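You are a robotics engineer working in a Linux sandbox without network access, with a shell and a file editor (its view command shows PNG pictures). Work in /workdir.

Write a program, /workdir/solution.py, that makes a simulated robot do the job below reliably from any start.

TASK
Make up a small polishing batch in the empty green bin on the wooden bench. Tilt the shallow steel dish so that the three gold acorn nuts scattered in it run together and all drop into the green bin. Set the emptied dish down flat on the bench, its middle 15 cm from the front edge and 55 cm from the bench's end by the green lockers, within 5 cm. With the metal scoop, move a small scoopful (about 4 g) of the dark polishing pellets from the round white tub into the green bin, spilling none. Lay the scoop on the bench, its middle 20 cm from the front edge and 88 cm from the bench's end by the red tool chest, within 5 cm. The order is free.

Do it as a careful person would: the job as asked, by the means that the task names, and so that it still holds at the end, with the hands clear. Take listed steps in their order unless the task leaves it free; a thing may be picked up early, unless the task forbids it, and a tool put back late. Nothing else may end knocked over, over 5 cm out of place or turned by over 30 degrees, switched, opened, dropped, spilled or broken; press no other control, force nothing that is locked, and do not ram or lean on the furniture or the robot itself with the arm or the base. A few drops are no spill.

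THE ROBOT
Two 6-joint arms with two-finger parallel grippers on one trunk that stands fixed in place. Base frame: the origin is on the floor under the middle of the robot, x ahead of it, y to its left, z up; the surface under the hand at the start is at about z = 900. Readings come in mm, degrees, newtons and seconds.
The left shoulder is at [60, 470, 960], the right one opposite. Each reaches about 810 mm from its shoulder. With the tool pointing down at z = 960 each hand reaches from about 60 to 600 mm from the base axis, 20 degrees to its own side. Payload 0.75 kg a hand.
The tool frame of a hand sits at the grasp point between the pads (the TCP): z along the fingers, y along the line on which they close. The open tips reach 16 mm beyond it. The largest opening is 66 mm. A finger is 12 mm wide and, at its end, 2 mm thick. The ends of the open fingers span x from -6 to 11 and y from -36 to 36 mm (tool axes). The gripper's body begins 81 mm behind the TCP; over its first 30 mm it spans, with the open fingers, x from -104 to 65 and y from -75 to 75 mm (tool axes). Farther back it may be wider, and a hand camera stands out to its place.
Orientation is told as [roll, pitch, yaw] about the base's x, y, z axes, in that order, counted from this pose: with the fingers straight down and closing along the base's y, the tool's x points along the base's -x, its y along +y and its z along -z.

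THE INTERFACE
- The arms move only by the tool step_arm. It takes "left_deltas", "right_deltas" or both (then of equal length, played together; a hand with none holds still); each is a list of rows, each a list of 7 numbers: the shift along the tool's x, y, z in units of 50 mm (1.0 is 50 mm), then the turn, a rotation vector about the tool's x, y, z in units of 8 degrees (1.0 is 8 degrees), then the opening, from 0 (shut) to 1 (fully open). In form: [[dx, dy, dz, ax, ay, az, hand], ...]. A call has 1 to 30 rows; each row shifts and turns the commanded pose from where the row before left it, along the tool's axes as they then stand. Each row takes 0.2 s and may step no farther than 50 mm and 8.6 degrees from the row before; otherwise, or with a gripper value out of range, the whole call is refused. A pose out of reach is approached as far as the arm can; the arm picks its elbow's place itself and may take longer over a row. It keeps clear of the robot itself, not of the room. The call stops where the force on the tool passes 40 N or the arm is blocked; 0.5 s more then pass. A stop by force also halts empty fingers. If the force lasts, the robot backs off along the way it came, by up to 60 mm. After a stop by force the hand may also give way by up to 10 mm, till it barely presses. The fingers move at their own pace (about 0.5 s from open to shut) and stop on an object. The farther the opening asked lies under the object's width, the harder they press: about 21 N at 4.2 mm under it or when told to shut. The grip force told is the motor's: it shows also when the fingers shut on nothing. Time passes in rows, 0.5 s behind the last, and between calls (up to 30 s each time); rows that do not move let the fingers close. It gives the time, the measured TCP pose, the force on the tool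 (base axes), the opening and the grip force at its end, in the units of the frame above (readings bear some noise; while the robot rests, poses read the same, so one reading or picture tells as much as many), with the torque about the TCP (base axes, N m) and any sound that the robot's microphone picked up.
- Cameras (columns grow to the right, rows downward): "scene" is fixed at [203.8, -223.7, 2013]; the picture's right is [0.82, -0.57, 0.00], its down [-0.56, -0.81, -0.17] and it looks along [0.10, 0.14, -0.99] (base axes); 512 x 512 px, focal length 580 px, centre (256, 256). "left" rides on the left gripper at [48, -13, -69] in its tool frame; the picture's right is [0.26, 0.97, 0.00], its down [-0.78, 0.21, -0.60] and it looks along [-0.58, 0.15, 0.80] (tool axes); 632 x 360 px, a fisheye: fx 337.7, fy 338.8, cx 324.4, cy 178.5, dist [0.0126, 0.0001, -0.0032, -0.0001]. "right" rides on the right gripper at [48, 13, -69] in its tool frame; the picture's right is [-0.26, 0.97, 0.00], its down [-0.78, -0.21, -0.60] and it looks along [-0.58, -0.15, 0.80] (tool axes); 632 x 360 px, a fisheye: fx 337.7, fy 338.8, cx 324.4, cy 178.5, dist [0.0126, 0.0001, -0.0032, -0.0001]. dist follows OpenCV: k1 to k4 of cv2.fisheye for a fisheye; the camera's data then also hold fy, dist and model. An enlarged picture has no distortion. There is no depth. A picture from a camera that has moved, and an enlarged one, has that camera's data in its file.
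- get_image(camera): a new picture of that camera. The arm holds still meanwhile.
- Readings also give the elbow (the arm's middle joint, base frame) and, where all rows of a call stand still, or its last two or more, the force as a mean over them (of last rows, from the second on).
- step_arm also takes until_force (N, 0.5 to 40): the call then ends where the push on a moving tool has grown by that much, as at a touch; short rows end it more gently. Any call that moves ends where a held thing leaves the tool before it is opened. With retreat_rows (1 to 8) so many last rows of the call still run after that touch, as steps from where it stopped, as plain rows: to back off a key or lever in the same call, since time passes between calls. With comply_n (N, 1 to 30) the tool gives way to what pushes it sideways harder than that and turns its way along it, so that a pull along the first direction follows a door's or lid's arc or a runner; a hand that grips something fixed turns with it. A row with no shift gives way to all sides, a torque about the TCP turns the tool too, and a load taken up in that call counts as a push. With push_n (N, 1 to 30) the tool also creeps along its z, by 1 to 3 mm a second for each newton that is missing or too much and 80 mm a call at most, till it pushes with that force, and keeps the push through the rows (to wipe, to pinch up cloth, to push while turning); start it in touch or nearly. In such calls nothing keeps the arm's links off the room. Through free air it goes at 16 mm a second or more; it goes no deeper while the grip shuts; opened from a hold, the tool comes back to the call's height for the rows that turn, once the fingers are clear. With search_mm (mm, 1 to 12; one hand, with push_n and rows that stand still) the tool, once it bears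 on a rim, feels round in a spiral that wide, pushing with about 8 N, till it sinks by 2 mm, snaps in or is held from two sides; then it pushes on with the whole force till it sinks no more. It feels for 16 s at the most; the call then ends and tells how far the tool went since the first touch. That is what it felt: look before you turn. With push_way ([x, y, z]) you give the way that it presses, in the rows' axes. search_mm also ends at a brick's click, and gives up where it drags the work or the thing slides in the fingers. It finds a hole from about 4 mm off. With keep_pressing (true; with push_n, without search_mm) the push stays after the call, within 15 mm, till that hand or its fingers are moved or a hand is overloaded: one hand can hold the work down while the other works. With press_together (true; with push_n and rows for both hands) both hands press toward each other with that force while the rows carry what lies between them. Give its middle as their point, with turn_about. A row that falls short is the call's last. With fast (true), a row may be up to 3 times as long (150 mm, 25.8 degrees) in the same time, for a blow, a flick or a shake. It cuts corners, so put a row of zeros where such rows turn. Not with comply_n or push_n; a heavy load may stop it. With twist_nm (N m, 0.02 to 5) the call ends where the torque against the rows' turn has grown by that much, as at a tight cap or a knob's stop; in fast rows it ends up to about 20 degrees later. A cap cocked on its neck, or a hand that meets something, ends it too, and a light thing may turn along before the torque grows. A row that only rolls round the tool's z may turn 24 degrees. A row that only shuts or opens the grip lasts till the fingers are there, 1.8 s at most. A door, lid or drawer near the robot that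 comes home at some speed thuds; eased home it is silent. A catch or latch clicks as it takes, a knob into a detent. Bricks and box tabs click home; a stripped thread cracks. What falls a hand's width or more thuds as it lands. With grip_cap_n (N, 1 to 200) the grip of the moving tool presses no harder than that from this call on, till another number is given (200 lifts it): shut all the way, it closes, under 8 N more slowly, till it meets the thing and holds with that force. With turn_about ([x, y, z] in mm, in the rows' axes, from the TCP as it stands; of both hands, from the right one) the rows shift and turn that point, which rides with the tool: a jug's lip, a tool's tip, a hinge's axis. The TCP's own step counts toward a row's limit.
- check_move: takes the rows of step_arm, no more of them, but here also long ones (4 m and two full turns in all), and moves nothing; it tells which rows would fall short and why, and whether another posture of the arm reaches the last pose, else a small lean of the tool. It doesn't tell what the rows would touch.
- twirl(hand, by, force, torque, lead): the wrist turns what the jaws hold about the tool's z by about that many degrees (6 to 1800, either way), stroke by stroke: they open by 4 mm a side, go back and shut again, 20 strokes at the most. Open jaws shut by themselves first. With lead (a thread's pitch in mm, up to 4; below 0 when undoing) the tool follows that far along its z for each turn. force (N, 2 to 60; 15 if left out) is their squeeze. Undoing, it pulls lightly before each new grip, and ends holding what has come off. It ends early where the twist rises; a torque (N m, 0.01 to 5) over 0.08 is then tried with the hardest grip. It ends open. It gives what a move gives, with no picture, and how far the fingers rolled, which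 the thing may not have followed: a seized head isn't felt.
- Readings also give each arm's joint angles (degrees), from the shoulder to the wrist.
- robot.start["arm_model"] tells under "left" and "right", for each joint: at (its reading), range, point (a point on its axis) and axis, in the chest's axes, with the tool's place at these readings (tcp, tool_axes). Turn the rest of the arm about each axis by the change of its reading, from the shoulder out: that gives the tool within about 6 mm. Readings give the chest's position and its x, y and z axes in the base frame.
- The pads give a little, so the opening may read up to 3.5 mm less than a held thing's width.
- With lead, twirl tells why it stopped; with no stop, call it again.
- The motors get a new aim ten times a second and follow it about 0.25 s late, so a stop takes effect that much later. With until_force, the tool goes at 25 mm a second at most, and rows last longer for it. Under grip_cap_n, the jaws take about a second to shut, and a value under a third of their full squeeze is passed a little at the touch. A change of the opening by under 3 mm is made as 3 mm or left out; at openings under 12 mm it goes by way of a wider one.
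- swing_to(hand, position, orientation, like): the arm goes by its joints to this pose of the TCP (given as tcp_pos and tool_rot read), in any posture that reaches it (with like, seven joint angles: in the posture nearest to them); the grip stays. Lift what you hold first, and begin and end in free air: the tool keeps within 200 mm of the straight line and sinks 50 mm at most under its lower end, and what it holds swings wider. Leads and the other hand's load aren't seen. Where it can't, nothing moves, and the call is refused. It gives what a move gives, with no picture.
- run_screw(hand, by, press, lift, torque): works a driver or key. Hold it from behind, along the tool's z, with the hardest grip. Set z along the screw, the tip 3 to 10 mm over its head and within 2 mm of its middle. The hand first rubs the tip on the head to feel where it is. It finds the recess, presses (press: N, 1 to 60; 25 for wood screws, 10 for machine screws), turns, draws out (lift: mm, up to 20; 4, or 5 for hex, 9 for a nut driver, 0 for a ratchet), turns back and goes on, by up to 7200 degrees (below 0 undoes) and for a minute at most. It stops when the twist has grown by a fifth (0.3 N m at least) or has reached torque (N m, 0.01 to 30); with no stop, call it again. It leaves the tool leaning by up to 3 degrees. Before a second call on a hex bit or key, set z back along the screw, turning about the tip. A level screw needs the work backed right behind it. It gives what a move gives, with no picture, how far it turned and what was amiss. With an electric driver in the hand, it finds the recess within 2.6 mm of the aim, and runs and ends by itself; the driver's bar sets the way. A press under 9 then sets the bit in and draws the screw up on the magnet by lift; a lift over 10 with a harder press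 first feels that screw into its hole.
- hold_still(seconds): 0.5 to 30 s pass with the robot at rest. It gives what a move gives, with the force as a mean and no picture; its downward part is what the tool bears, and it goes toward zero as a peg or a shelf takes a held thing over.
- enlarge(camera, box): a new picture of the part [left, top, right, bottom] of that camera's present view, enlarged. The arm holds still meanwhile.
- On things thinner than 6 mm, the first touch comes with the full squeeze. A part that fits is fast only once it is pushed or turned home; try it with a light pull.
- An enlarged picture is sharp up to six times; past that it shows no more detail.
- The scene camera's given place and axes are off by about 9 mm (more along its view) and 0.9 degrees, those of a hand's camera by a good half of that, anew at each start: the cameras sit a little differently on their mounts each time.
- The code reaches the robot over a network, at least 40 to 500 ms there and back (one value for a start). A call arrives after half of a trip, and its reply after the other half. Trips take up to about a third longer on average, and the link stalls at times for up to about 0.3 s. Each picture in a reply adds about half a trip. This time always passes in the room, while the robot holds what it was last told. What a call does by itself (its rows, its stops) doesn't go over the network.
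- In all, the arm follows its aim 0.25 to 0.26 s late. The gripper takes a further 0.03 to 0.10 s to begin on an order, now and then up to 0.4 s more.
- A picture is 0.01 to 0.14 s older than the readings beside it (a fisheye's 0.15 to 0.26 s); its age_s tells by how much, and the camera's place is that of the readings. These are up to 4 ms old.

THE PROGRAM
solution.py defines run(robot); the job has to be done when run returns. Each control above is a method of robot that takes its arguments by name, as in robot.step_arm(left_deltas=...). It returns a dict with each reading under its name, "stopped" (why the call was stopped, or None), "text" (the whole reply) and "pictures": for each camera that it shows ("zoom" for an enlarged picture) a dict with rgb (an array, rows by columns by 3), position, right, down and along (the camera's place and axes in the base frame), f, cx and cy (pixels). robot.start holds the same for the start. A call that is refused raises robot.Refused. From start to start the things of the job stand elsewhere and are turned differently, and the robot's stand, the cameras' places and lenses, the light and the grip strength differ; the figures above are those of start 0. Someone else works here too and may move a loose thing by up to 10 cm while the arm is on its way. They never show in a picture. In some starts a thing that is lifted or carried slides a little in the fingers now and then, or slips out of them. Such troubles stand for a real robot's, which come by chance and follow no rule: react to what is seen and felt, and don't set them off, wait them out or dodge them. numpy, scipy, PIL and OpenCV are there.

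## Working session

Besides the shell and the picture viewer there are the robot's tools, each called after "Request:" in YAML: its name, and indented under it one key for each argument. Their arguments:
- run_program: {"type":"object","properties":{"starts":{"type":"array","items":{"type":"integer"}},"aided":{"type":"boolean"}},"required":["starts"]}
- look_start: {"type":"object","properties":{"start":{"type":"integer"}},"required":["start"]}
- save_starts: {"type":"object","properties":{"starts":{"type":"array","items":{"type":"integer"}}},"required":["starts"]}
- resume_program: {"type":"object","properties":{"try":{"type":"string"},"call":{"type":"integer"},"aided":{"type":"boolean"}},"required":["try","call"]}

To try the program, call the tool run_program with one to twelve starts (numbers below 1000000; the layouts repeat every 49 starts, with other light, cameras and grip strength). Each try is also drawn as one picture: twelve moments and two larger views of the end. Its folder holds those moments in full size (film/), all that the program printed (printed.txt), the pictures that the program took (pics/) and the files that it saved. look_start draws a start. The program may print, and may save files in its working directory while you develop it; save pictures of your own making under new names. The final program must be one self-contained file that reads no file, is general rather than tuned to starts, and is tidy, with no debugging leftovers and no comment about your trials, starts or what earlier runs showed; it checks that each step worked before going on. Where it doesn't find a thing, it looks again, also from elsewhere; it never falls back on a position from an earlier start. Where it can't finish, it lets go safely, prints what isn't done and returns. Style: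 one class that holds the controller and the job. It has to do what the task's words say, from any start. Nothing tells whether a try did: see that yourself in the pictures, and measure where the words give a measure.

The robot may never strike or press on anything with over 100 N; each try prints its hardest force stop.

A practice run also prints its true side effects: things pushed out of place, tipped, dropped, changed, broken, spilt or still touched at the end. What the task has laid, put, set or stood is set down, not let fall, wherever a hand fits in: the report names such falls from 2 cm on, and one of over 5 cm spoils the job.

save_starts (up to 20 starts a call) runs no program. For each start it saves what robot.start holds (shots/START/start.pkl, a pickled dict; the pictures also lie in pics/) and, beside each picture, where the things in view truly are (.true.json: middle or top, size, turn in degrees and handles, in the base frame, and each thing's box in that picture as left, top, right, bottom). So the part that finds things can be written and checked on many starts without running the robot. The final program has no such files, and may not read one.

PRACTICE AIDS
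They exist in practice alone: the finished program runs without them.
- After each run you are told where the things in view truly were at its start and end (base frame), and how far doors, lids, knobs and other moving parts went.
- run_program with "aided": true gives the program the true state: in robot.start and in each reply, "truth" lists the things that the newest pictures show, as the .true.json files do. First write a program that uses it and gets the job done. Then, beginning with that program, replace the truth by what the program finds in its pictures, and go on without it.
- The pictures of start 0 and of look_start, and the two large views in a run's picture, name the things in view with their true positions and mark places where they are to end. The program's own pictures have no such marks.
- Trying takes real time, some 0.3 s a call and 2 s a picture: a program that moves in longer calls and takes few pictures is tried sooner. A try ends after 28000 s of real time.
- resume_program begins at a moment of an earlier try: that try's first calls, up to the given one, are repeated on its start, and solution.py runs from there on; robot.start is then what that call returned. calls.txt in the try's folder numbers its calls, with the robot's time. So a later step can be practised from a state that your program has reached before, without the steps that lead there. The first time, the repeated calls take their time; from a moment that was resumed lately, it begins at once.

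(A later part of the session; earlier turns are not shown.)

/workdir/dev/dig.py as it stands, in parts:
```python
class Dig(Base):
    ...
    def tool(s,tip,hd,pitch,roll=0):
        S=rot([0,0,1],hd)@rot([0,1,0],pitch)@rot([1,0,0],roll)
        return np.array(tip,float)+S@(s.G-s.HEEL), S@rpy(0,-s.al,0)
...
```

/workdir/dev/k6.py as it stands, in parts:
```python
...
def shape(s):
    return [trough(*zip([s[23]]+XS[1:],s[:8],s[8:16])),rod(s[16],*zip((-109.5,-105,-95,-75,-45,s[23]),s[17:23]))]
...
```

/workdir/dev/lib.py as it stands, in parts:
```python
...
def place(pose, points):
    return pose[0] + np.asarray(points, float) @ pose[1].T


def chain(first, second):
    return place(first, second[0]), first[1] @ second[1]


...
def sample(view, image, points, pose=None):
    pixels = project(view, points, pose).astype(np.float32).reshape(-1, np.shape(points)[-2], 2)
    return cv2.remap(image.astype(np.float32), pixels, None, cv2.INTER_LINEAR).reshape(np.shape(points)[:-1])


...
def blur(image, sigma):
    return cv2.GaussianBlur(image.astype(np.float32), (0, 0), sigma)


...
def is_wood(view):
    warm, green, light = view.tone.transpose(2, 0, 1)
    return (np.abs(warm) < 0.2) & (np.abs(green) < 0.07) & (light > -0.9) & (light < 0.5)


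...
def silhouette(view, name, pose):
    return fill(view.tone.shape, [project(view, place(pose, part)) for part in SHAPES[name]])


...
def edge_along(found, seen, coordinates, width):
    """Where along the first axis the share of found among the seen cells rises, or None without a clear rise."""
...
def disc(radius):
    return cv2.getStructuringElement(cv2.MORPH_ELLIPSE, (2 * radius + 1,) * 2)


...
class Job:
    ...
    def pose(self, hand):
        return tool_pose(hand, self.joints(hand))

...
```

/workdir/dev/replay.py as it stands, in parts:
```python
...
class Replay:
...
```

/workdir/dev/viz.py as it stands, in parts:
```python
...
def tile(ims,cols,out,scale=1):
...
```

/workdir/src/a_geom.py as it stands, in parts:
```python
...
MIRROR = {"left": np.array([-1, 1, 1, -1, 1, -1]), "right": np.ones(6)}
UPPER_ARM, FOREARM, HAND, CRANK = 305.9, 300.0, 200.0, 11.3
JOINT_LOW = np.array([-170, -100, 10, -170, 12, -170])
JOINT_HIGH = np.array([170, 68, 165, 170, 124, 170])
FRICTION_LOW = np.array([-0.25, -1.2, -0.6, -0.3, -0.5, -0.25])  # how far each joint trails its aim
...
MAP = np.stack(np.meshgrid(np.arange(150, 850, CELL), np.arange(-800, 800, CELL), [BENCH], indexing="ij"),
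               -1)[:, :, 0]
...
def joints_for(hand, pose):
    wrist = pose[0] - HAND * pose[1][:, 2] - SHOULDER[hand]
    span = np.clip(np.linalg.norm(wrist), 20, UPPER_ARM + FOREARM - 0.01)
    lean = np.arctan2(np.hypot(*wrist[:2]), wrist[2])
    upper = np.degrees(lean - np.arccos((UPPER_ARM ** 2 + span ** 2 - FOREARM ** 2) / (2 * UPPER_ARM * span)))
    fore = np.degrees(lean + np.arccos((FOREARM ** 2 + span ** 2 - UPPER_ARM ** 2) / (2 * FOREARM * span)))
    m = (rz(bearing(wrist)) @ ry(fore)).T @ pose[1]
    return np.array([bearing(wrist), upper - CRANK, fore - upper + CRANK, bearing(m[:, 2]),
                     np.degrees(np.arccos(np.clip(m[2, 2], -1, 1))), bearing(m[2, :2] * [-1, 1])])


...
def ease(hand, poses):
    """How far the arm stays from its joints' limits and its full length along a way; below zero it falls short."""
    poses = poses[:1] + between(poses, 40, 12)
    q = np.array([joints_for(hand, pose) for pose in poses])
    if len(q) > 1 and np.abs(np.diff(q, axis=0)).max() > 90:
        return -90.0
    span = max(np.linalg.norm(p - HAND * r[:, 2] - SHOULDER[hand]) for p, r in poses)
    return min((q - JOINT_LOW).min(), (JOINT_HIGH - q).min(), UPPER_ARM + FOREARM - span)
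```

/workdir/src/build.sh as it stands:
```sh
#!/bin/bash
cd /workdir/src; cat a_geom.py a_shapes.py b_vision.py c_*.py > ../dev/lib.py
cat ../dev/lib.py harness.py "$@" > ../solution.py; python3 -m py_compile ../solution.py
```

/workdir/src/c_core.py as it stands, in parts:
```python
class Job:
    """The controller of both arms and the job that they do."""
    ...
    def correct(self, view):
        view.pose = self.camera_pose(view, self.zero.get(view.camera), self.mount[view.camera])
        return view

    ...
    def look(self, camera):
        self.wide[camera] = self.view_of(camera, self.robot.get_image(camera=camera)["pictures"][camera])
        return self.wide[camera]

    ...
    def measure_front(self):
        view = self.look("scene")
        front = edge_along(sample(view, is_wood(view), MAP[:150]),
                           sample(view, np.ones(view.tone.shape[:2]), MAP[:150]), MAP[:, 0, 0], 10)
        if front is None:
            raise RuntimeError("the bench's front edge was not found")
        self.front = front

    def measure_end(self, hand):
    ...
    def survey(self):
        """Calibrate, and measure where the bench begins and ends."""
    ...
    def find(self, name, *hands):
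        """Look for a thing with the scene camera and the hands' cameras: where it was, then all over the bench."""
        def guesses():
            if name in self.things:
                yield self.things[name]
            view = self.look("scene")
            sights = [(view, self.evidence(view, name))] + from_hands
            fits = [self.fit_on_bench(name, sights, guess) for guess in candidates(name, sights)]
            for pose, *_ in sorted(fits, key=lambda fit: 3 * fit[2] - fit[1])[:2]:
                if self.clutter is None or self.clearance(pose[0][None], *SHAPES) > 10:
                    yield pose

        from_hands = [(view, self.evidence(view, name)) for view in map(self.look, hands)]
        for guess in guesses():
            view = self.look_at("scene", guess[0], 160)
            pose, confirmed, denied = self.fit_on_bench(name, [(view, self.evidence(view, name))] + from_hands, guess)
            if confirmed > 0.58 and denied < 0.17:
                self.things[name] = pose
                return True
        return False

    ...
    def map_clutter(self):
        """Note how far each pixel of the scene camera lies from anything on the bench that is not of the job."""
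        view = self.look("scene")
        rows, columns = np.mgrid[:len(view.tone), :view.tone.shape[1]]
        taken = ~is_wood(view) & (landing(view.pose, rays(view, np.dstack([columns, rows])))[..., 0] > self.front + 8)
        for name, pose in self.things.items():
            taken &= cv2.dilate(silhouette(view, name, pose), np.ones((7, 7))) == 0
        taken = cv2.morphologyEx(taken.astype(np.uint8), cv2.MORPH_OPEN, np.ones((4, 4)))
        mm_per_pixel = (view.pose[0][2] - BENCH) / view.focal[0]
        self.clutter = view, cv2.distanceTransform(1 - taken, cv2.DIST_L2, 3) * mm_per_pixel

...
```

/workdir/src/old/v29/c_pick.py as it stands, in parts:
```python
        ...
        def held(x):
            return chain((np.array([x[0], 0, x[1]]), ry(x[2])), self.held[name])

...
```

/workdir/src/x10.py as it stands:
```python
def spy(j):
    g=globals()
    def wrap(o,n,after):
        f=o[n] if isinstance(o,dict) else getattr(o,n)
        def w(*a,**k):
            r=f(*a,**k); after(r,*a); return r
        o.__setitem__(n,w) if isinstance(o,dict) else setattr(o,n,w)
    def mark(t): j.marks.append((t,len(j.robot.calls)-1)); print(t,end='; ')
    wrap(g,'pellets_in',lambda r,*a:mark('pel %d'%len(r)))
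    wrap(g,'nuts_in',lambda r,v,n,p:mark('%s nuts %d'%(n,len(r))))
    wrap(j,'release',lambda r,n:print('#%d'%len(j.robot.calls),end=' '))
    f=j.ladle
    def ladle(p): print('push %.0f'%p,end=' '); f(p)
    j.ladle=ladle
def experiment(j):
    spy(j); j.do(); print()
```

View /workdir/dev/m.png

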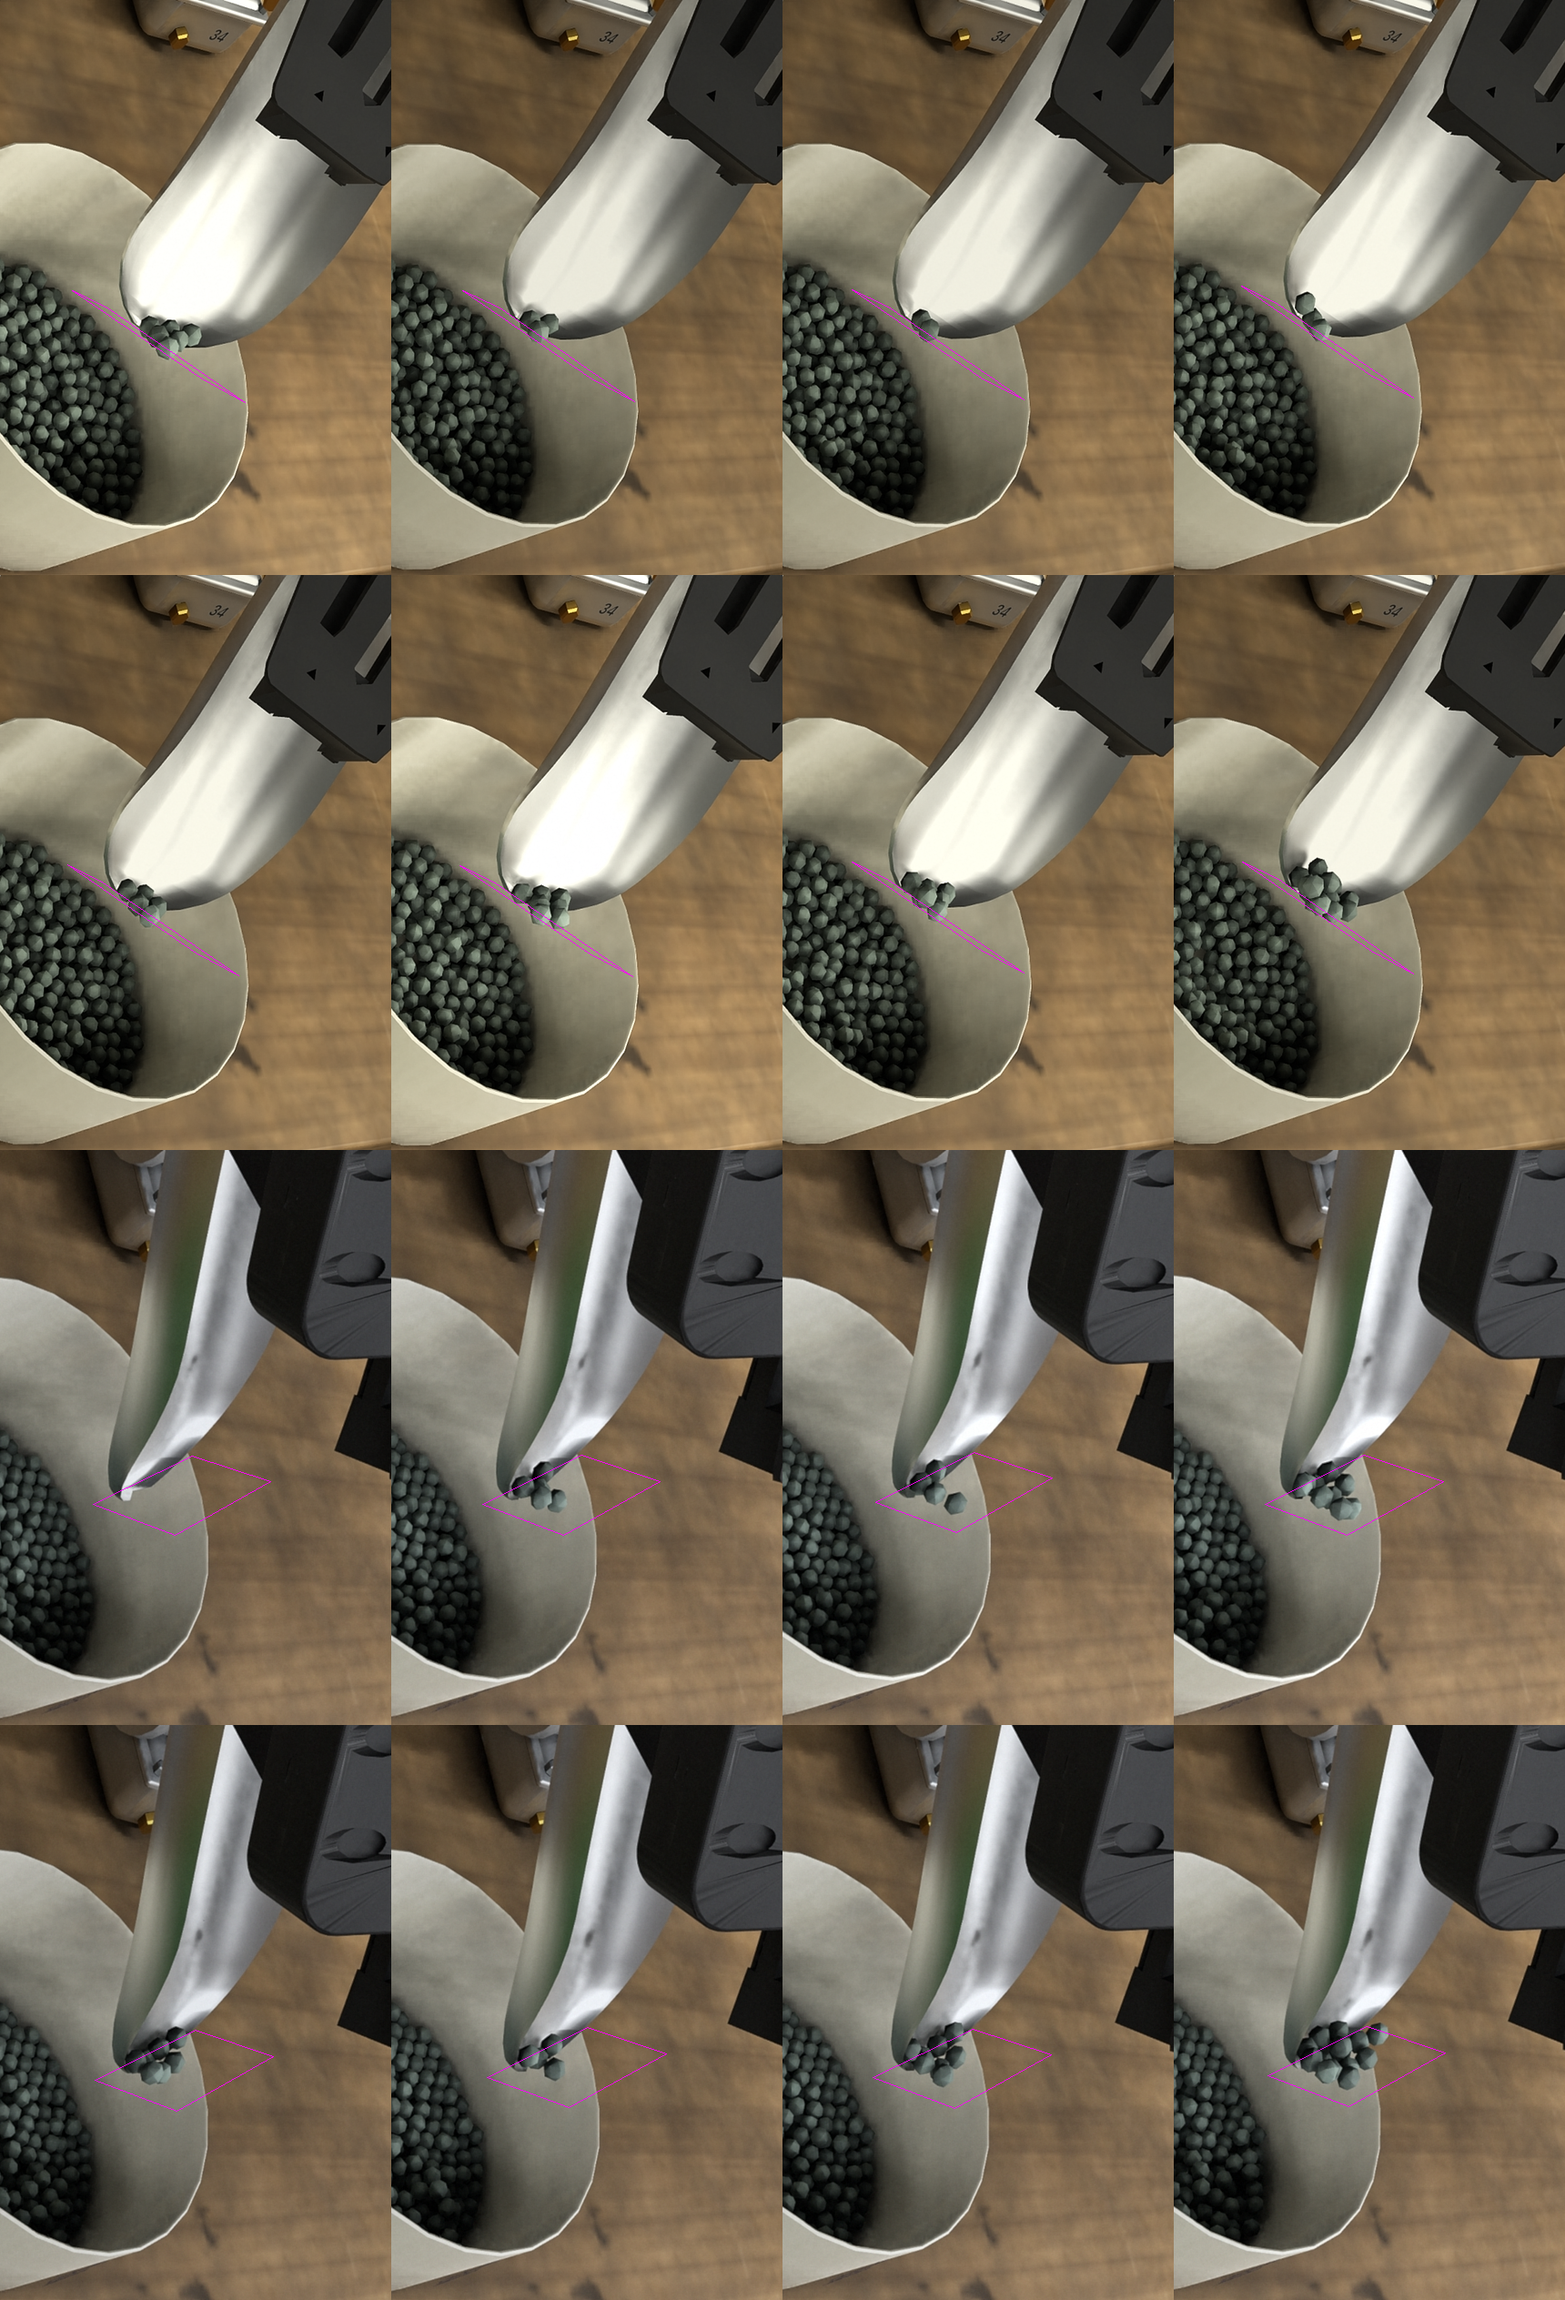

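```bash
cd /workdir/src; mkdir -p old/v30; cp *.py old/v30/; cat ../dev/off.py
python3 - <<'E'
import re
def sub(f,a,b):
    s=open(f).read(); assert s.count(a)==1,(f,a,s.count(a)); open(f,'w').write(s.replace(a,b))
sub('a_geom.py','UPPER_ARM, FOREARM, HAND, CRANK = 305.9, 300.0, 200.0, 11.3\n','UPPER_ARM, FOREARM, HAND, CRANK = 305.9, 300.0, 200.0, 11.3\nREACH = UPPER_ARM + FOREARM - 8  # nearer its full length the elbow may snap through\n')
sub('a_geom.py','20, UPPER_ARM + FOREARM - 0.01)','20, REACH)')
sub('a_geom.py','(JOINT_HIGH - q).min(), UPPER_ARM + FOREARM - span)','(JOINT_HIGH - q).min(), REACH - span)')
sub('c_core.py','''        view = self.look("scene")
        front = edge_along(sample(view, is_wood(view), MAP[:150]),
                           sample(view, np.ones(view.tone.shape[:2]), MAP[:150]), MAP[:, 0, 0], 10)
        if front is None:
            raise RuntimeError("the bench's front edge was not found")
        self.front = front
''','''        """Where the wood begins, by the vote of many views, as some show the shelf under the bench too."""
        views = [self.look("scene"), *(self.correct(view) for view, *_ in self.matches)]
        edges = [edge_along(sample(view, is_wood(view), MAP[:150]),
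                            sample(view, np.ones(view.tone.shape[:2]), MAP[:150]), MAP[:, 0, 0], 10) for view in views]
        edges = [edge for edge in edges if edge is not None]
        if not edges:
            raise RuntimeError("the bench's front edge was not found")
        self.front = np.median(edges)
''')
sub('c_core.py','''        for name, pose in self.things.items():
            taken &= cv2.dilate(silhouette(view, name, pose), np.ones((7, 7))) == 0
        taken = cv2.morphologyEx(taken.astype(np.uint8), cv2.MORPH_OPEN, np.ones((4, 4)))
''','''        ours = np.max([silhouette(view, name, pose) for name, pose in self.things.items()], 0)
        taken = cv2.morphologyEx(np.uint8(taken & (cv2.dilate(ours, disc(3)) == 0)), cv2.MORPH_OPEN, np.ones((4, 4)))
        count, patches = cv2.connectedComponents(taken)
        beyond_shadows = np.bincount(patches[cv2.dilate(ours, disc(20)) == 0], minlength=count)
        taken &= beyond_shadows[patches] > 80
''')
sub('c_core.py','if confirmed > 0.58 and denied < 0.17:','if confirmed > 0.58 and denied < 0.3 * confirmed:')
E
./build.sh x10.py; cd ../dev; cat > q3.py <<'E'
from replay import *
F={r:tf for r,v,f,tf in pickle.load(open('fronts.pkl','rb'))}
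for run in ['030_start21','030_start33','030_start34','030_start39','030_start2','030_start16','030_start48','029_start7','029_start24','028_start0','030_start6']:
    r=Replay(run); j=Job(r); j.survey(); print(run,j.front-F[run],end='; ')
E
python3 q3.py; (python3 p7.py 0 25 > /tmp/a & python3 p7.py 25 49 > /tmp/b; wait; cat /tmp/a /tmp/b)
```

```text
from lib import *
import pickle, json
from lay import layouts
np.set_printoptions(precision=1, suppress=True, linewidth=220)
L=layouts()
class Still:
    class Refused(Exception): pass
    def __init__(s,n): s.start=pickle.load(open(f'/workdir/shots/{n}/start.pkl','rb'))
    def get_image(s,camera): return s.start
def job(n):
    j=Job(Still(n)); l=L[n]
    for k in('tub','bin','dish','scoop'):
        t=l[k]; yaw=t['yaw']
        if k=='bin': yaw+=90
        if k=='scoop': yaw=bearing(np.array(t['centre'])-t['handles'][0])
        j.things[k]=(np.array([*t['centre'][:2],900.]),rz(yaw))
    j.front=round((l['dish']['centre'][0]-140)/50)*50+30. if False else None
    tops=[t for t in l['things'] if t['name']=='main bench top']
    if tops: top=tops[0]; j.front=top['top'][0]-400; j.ends=dict(left=top['top'][1]+1050,right=top['top'][1]-1050)
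    else: j.front=l['dish']['centre'][0]-140; j.ends=dict(left=l['dish']['centre'][1]+650,right=l['dish']['centre'][1]-1450)
    j.map_clutter()
    # the arms stand in the start picture: keep only clutter at the back
    v,room=j.clutter; r,c=np.mgrid[:512,:512]; g=landing(v.pose,rays(v,np.dstack([c,r])))
    taken=(room==0)&(g[...,0]>j.front+245)
    j.clutter=v,cv2.distanceTransform(1-taken.astype(np.uint8),cv2.DIST_L2,3)*1113/v.focal[0]
    return j
030_start21 2.0; 030_start33 1.0; 030_start34 -5.0; 030_start39 -5.0; 030_start2 0.0; 030_start16 -5.0; 030_start48 -7.0; 0 [44 40 47 29] 48 dig 32 170 dump 10 220 55 back 21 tr 14 rest 27 0 | dish 23 13 -120 23 0 0
1 [41 26 44 43] 17 dig 32 180 dump 9 210 60 back 13 tr 9 rest 25 0 | dish 23 9 -110 30 0 0
2 [-12 -16  30  50] 39 dig 32 180 dump 9 220 65 back 11 tr 9 rest 29 0 | dish 12 10 -110 18 0 0
3 [47 35 48 40] 30 dig 32 170 dump 8 230 50 back 21 tr 8 rest 32 0 | dish 22 9 -120 25 0 0
4 [47  3 46 41] 44 dig 32 160 dump 10 220 60 back 22 tr 10 rest 29 0 | dish 23 8 -110 23 0 0
5 [ 17 -16  47  41] 15 dig 32 170 dump 14 220 65 back 13 tr 15 rest 20 0 | dish 14 9 -110 20 0 0
6 [22 22 22 22] 22 dig 15 200 dump -102 220 70 back 9 tr -102 rest 25 0 | dish 12 9 -100 18 0 0
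7 [48 42 46 44] 48 dig 32 160 dump 10 220 60 back 23 tr 15 rest 39 0 | dish 20 10 -110 28 0 0
8 [16 23 14 10] 47 dig 17 150 dump 14 220 60 back 17 tr 17 rest 22 0 | dish 19 9 -110 27 0 0
9 [32 11 36 46] 44 dig 32 170 dump 9 220 60 back 14 tr 9 rest 31 0 | dish 17 12 -110 24 0 0
10 [46 35 47 43] 39 dig 32 180 dump 1 230 70 back 12 tr 9 rest 29 0 | dish 14 10 -110 20 0 0
11 [36 32 31 24] 44 dig 32 160 dump 15 190 45 back 20 tr 15 rest 38 0 | dish 28 9 -120 27 0 0
12 [44  3 45 46] 46 dig 21 150 dump 15 210 60 back 22 tr 19 rest 29 0 | dish 23 11 -120 30 0 0
13 [43 40 45 42] 46 dig 32 160 dump 16 220 60 back 26 tr 18 rest 46 0 | dish 23 7 -110 23 0 0
14 [-16 -16  10  47] 34 dig 29 130 dump 14 170 50 back 29 tr 14 rest 26 0 | dish 23 11 -120 30 0 0
15 [46 32 47 40] 6 dig 23 190 dump 15 210 70 back 11 tr 15 rest 38 0 | dish 17 15 -110 24 0 0
16 [-102 -101 -103 -121] -16 dig 28 180 dump 11 220 55 back 15 tr 11 rest 36 0 | dish 23 15 -120 30 0 0
17 [40 42 35 22] 48 dig 32 160 dump 9 220 45 back 27 tr 9 rest 29 0 | dish 28 15 -120 27 0 0
18 [42  3 42 40] 42 dig 26 190 dump -102 220 70 back 11 tr -102 rest 32 0 | dish 12 10 -110 18 0 0
19 [-107 -106 -107 -108] 42 dig 28 170 dump 9 230 55 back 21 tr 15 rest 38 0 | dish 25 15 -120 32 0 0
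20 [46 35 47 44] 42 dig 32 170 dump 10 210 70 back 19 tr 10 rest 27 0 | dish 17 12 -110 24 0 0
21 [20 14 46 47] 40 dig 32 170 dump 10 220 55 back 17 tr 14 rest 47 0 | dish 23 13 -120 23 0 0
22 [7 7 7 7] 7 dig 32 160 dump 9 220 55 back 26 tr 17 rest 30 8 | dish 25 10 -110 32 0 0
23 [48 35 43 35] 20 dig 32 160 dump 10 220 60 back 24 tr 15 rest 37 0 | dish 19 11 -110 27 0 0
24 [48 46 48 46] 48 dig 32 160 dump 13 210 60 back 25 tr 13 rest 43 0 | dish 19 7 -110 27 0 0
25 [ 20 -16  47  43] 34 dig 0 140 dump 10 220 60 back 14 tr 2 rest 26 0 | dish 19 11 -110 27 0 0
26 [43 32 45 47] 47 dig 32 160 dump 12 220 60 back 24 tr 14 rest 38 0 | dish 19 10 -110 27 0 0
27 [ -4 -16  35  41] 8 dig 32 170 dump 9 200 70 back 18 tr 9 rest 33 0 | dish 17 8 -110 18 0 0
28 [41 38 45 38] 46 dig 5 220 dump 14 230 60 back 11 tr 18 rest 20 0 | dish 17 9 -140 18 0 0
29 [44 36 37 28] 1 dig 0 160 dump 17 220 65 back 13 tr 13 rest 25 0 | dish 17 9 -120 18 0 0
30 [ 13  17  11 -12] 44 dig 28 150 dump 13 200 65 back 29 tr 13 rest 25 0 | dish 23 8 -110 30 0 0
31 [ 20 -16  46  42] 18 dig 32 160 dump 10 220 60 back 22 tr 15 rest 29 0 | dish 20 10 -110 28 0 0
32 [46  3 46 47] 47 dig 13 140 dump 14 220 55 back 27 tr 14 rest 47 0 | dish 22 7 -110 25 0 0
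33 [-107 -106 -107 -108] 45 dig 4 220 dump 9 230 65 back 16 tr 13 rest 39 0 | dish 17 13 -110 24 0 0
34 [44 30 46 40] 6 dig 29 180 dump 11 210 65 back 14 tr 11 rest 40 0 | dish 17 11 -110 24 0 0
35 [41 36 38 22] 47 dig 32 160 dump 9 220 45 back 27 tr 9 rest 46 0 | dish 28 15 -120 27 0 0
36 [43 33 44 50] 50 dig 25 190 dump 15 210 65 back 12 tr 15 rest 27 0 | dish 17 13 -110 24 0 0
37 [45 34 46 46] 45 dig 32 160 dump 11 200 55 back 26 tr 11 rest 28 0 | dish 25 15 -120 32 0 0
38 [ 12  17  10 -12] 41 dig 32 160 dump 9 220 45 back 25 tr 9 rest 27 0 | dish 28 15 -120 27 0 0
39 [44 43 44 22] 44 dig 25 190 dump 13 220 70 back 12 tr 19 rest 27 0 | dish 14 11 -110 20 0 0
40 [43 28 46 41] -100 dig 9 160 dump 14 210 70 back 11 tr 10 rest 40 0 | dish 17 13 -110 24 0 0
41 [43 39 38 30] 47 dig 32 160 dump 8 230 60 back 24 tr 14 rest 30 0 | dish 16 9 -120 20 0 0
42 [36 45 32 26] 47 dig 29 180 dump 12 220 55 back 14 tr 13 rest 36 0 | dish 17 9 -110 24 0 0
43 [36 44 32 27] 46 dig 32 190 dump 13 220 70 back 11 tr 19 rest 39 0 | dish 14 11 -110 20 0 0
44 [33 41 30 25] 46 dig 32 160 dump 8 220 60 back 22 tr 9 rest 26 0 | dish 19 13 -110 27 0 0
45 [ 23  30  -4 -16] 0 dig 32 160 dump 9 220 45 back 21 tr 13 rest 9 6 | dish 28 12 -120 27 0 0
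46 [47 38 47 48] 47 dig 32 160 dump 17 210 60 back 30 tr 17 rest 27 0 | dish 19 10 -110 27 0 0
47 [-108 -108 -108 -109] 43 dig 28 170 dump 16 220 55 back 17 tr 16 rest 32 0 | dish 25 15 -120 32 0 0
48 [44 41 42 35] 48 dig 32 190 dump -102 220 70 back 11 tr -102 rest 38 0 | dish 12 16 -110 18 0 0Traceback (most recent call last):
  File "/workdir/dev/q3.py", line 4, in <module>
    r=Replay(run); j=Job(r); j.survey(); print(run,j.front-F[run],end='; ')
                             ~~~~~~~~^^
  File "/workdir/dev/lib.py", line 648, in survey
    self.swing({hand: (posture + shift) * MIRROR[hand] for hand in SHOULDER})
    ~~~~~~~~~~^^^^^^^^^^^^^^^^^^^^^^^^^^^^^^^^^^^^^^^^^^^^^^^^^^^^^^^^^^^^^^^
  File "/workdir/dev/lib.py", line 523, in swing
    return self.play({hand: sweep(self.joints(hand), goal) for hand, goal in goals.items()})
           ~~~~~~~~~^^^^^^^^^^^^^^^^^^^^^^^^^^^^^^^^^^^^^^^^^^^^^^^^^^^^^^^^^^^^^^^^^^^^^^^^
  File "/workdir/dev/lib.py", line 509, in play
    self.now = self.robot.step_arm(**{hand + "_deltas": rows[hand][first:first + 30] for hand in rows},
               ~~~~~~~~~~~~~~~~~~~^^^^^^^^^^^^^^^^^^^^^^^^^^^^^^^^^^^^^^^^^^^^^^^^^^^^^^^^^^^^^^^^^^^^^
                                   **options)
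                                   ^^^^^^^^^^
  File "/workdir/dev/replay.py", line 11, in f
    c=s.calls[s.i]; s.i+=1; assert c[0]==n,(c[0],n,s.i); return c[2]
                                   ^^^^^^^
AssertionError: ('get_image', 'step_arm', 11)
```

```bash
cd /workdir/dev; cat > q8.py <<'E'
from replay import *
def murk(v,pose):
    mid=place(pose,[108,0,18]); ax=v.pose[1]; 
    grid=mid+np.stack(np.meshgrid(np.arange(-35,35,.5),np.arange(-35,35,.5),[0]),-1)[:,:,0]@ax.T
    r,g,b=(np.log(blur(sample(v,v.rgb[...,k],grid),1.2)+6) for k in range(3))
    return np.dstack([sample(v,v.rgb[...,k],grid) for k in range(3)]).astype(np.uint8),(r+g+b)/3,g-r
ims=[]
j,V,D=views('028_start6')
Z=[v for v in V if v.camera=='left' and v.zoom][-8:]
M=[murk(v,chain(v.tool['right'],j.held['scoop'])) for v in Z]
S=[-(l-np.percentile(l,60))+4*(c-np.percentile(c,40)) for _,l,c in M]
g=lambda x:np.dstack([np.uint8(np.clip(x*255,0,255))]*3)
ref=cv2.dilate(S[0],disc(3))
rows=[[m[0] for m in M],[g(.5+(m[1]-np.percentile(m[1],60))/2) for m in M],[g(.3+3*(m[2]-np.percentile(m[2],40))) for m in M],[g(s/1.5) for s in S]]
K=[cv2.morphologyEx(cv2.morphologyEx(np.uint8(s-ref>.25),cv2.MORPH_CLOSE,disc(2)),cv2.MORPH_OPEN,disc(5)) for s in S]
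rows.append([g(k*1.) for k in K]); print([round(k.sum()/4/78,1) for k in K])
tile(sum(rows,[]),8,'m.png',1.6)
E
rm -f m.png; python3 q8.py
```

```text
[np.float64(0.0), np.float64(3.0), np.float64(3.2), np.float64(4.0), np.float64(4.9), np.float64(1.5), np.float64(5.1), np.float64(8.0)]
```

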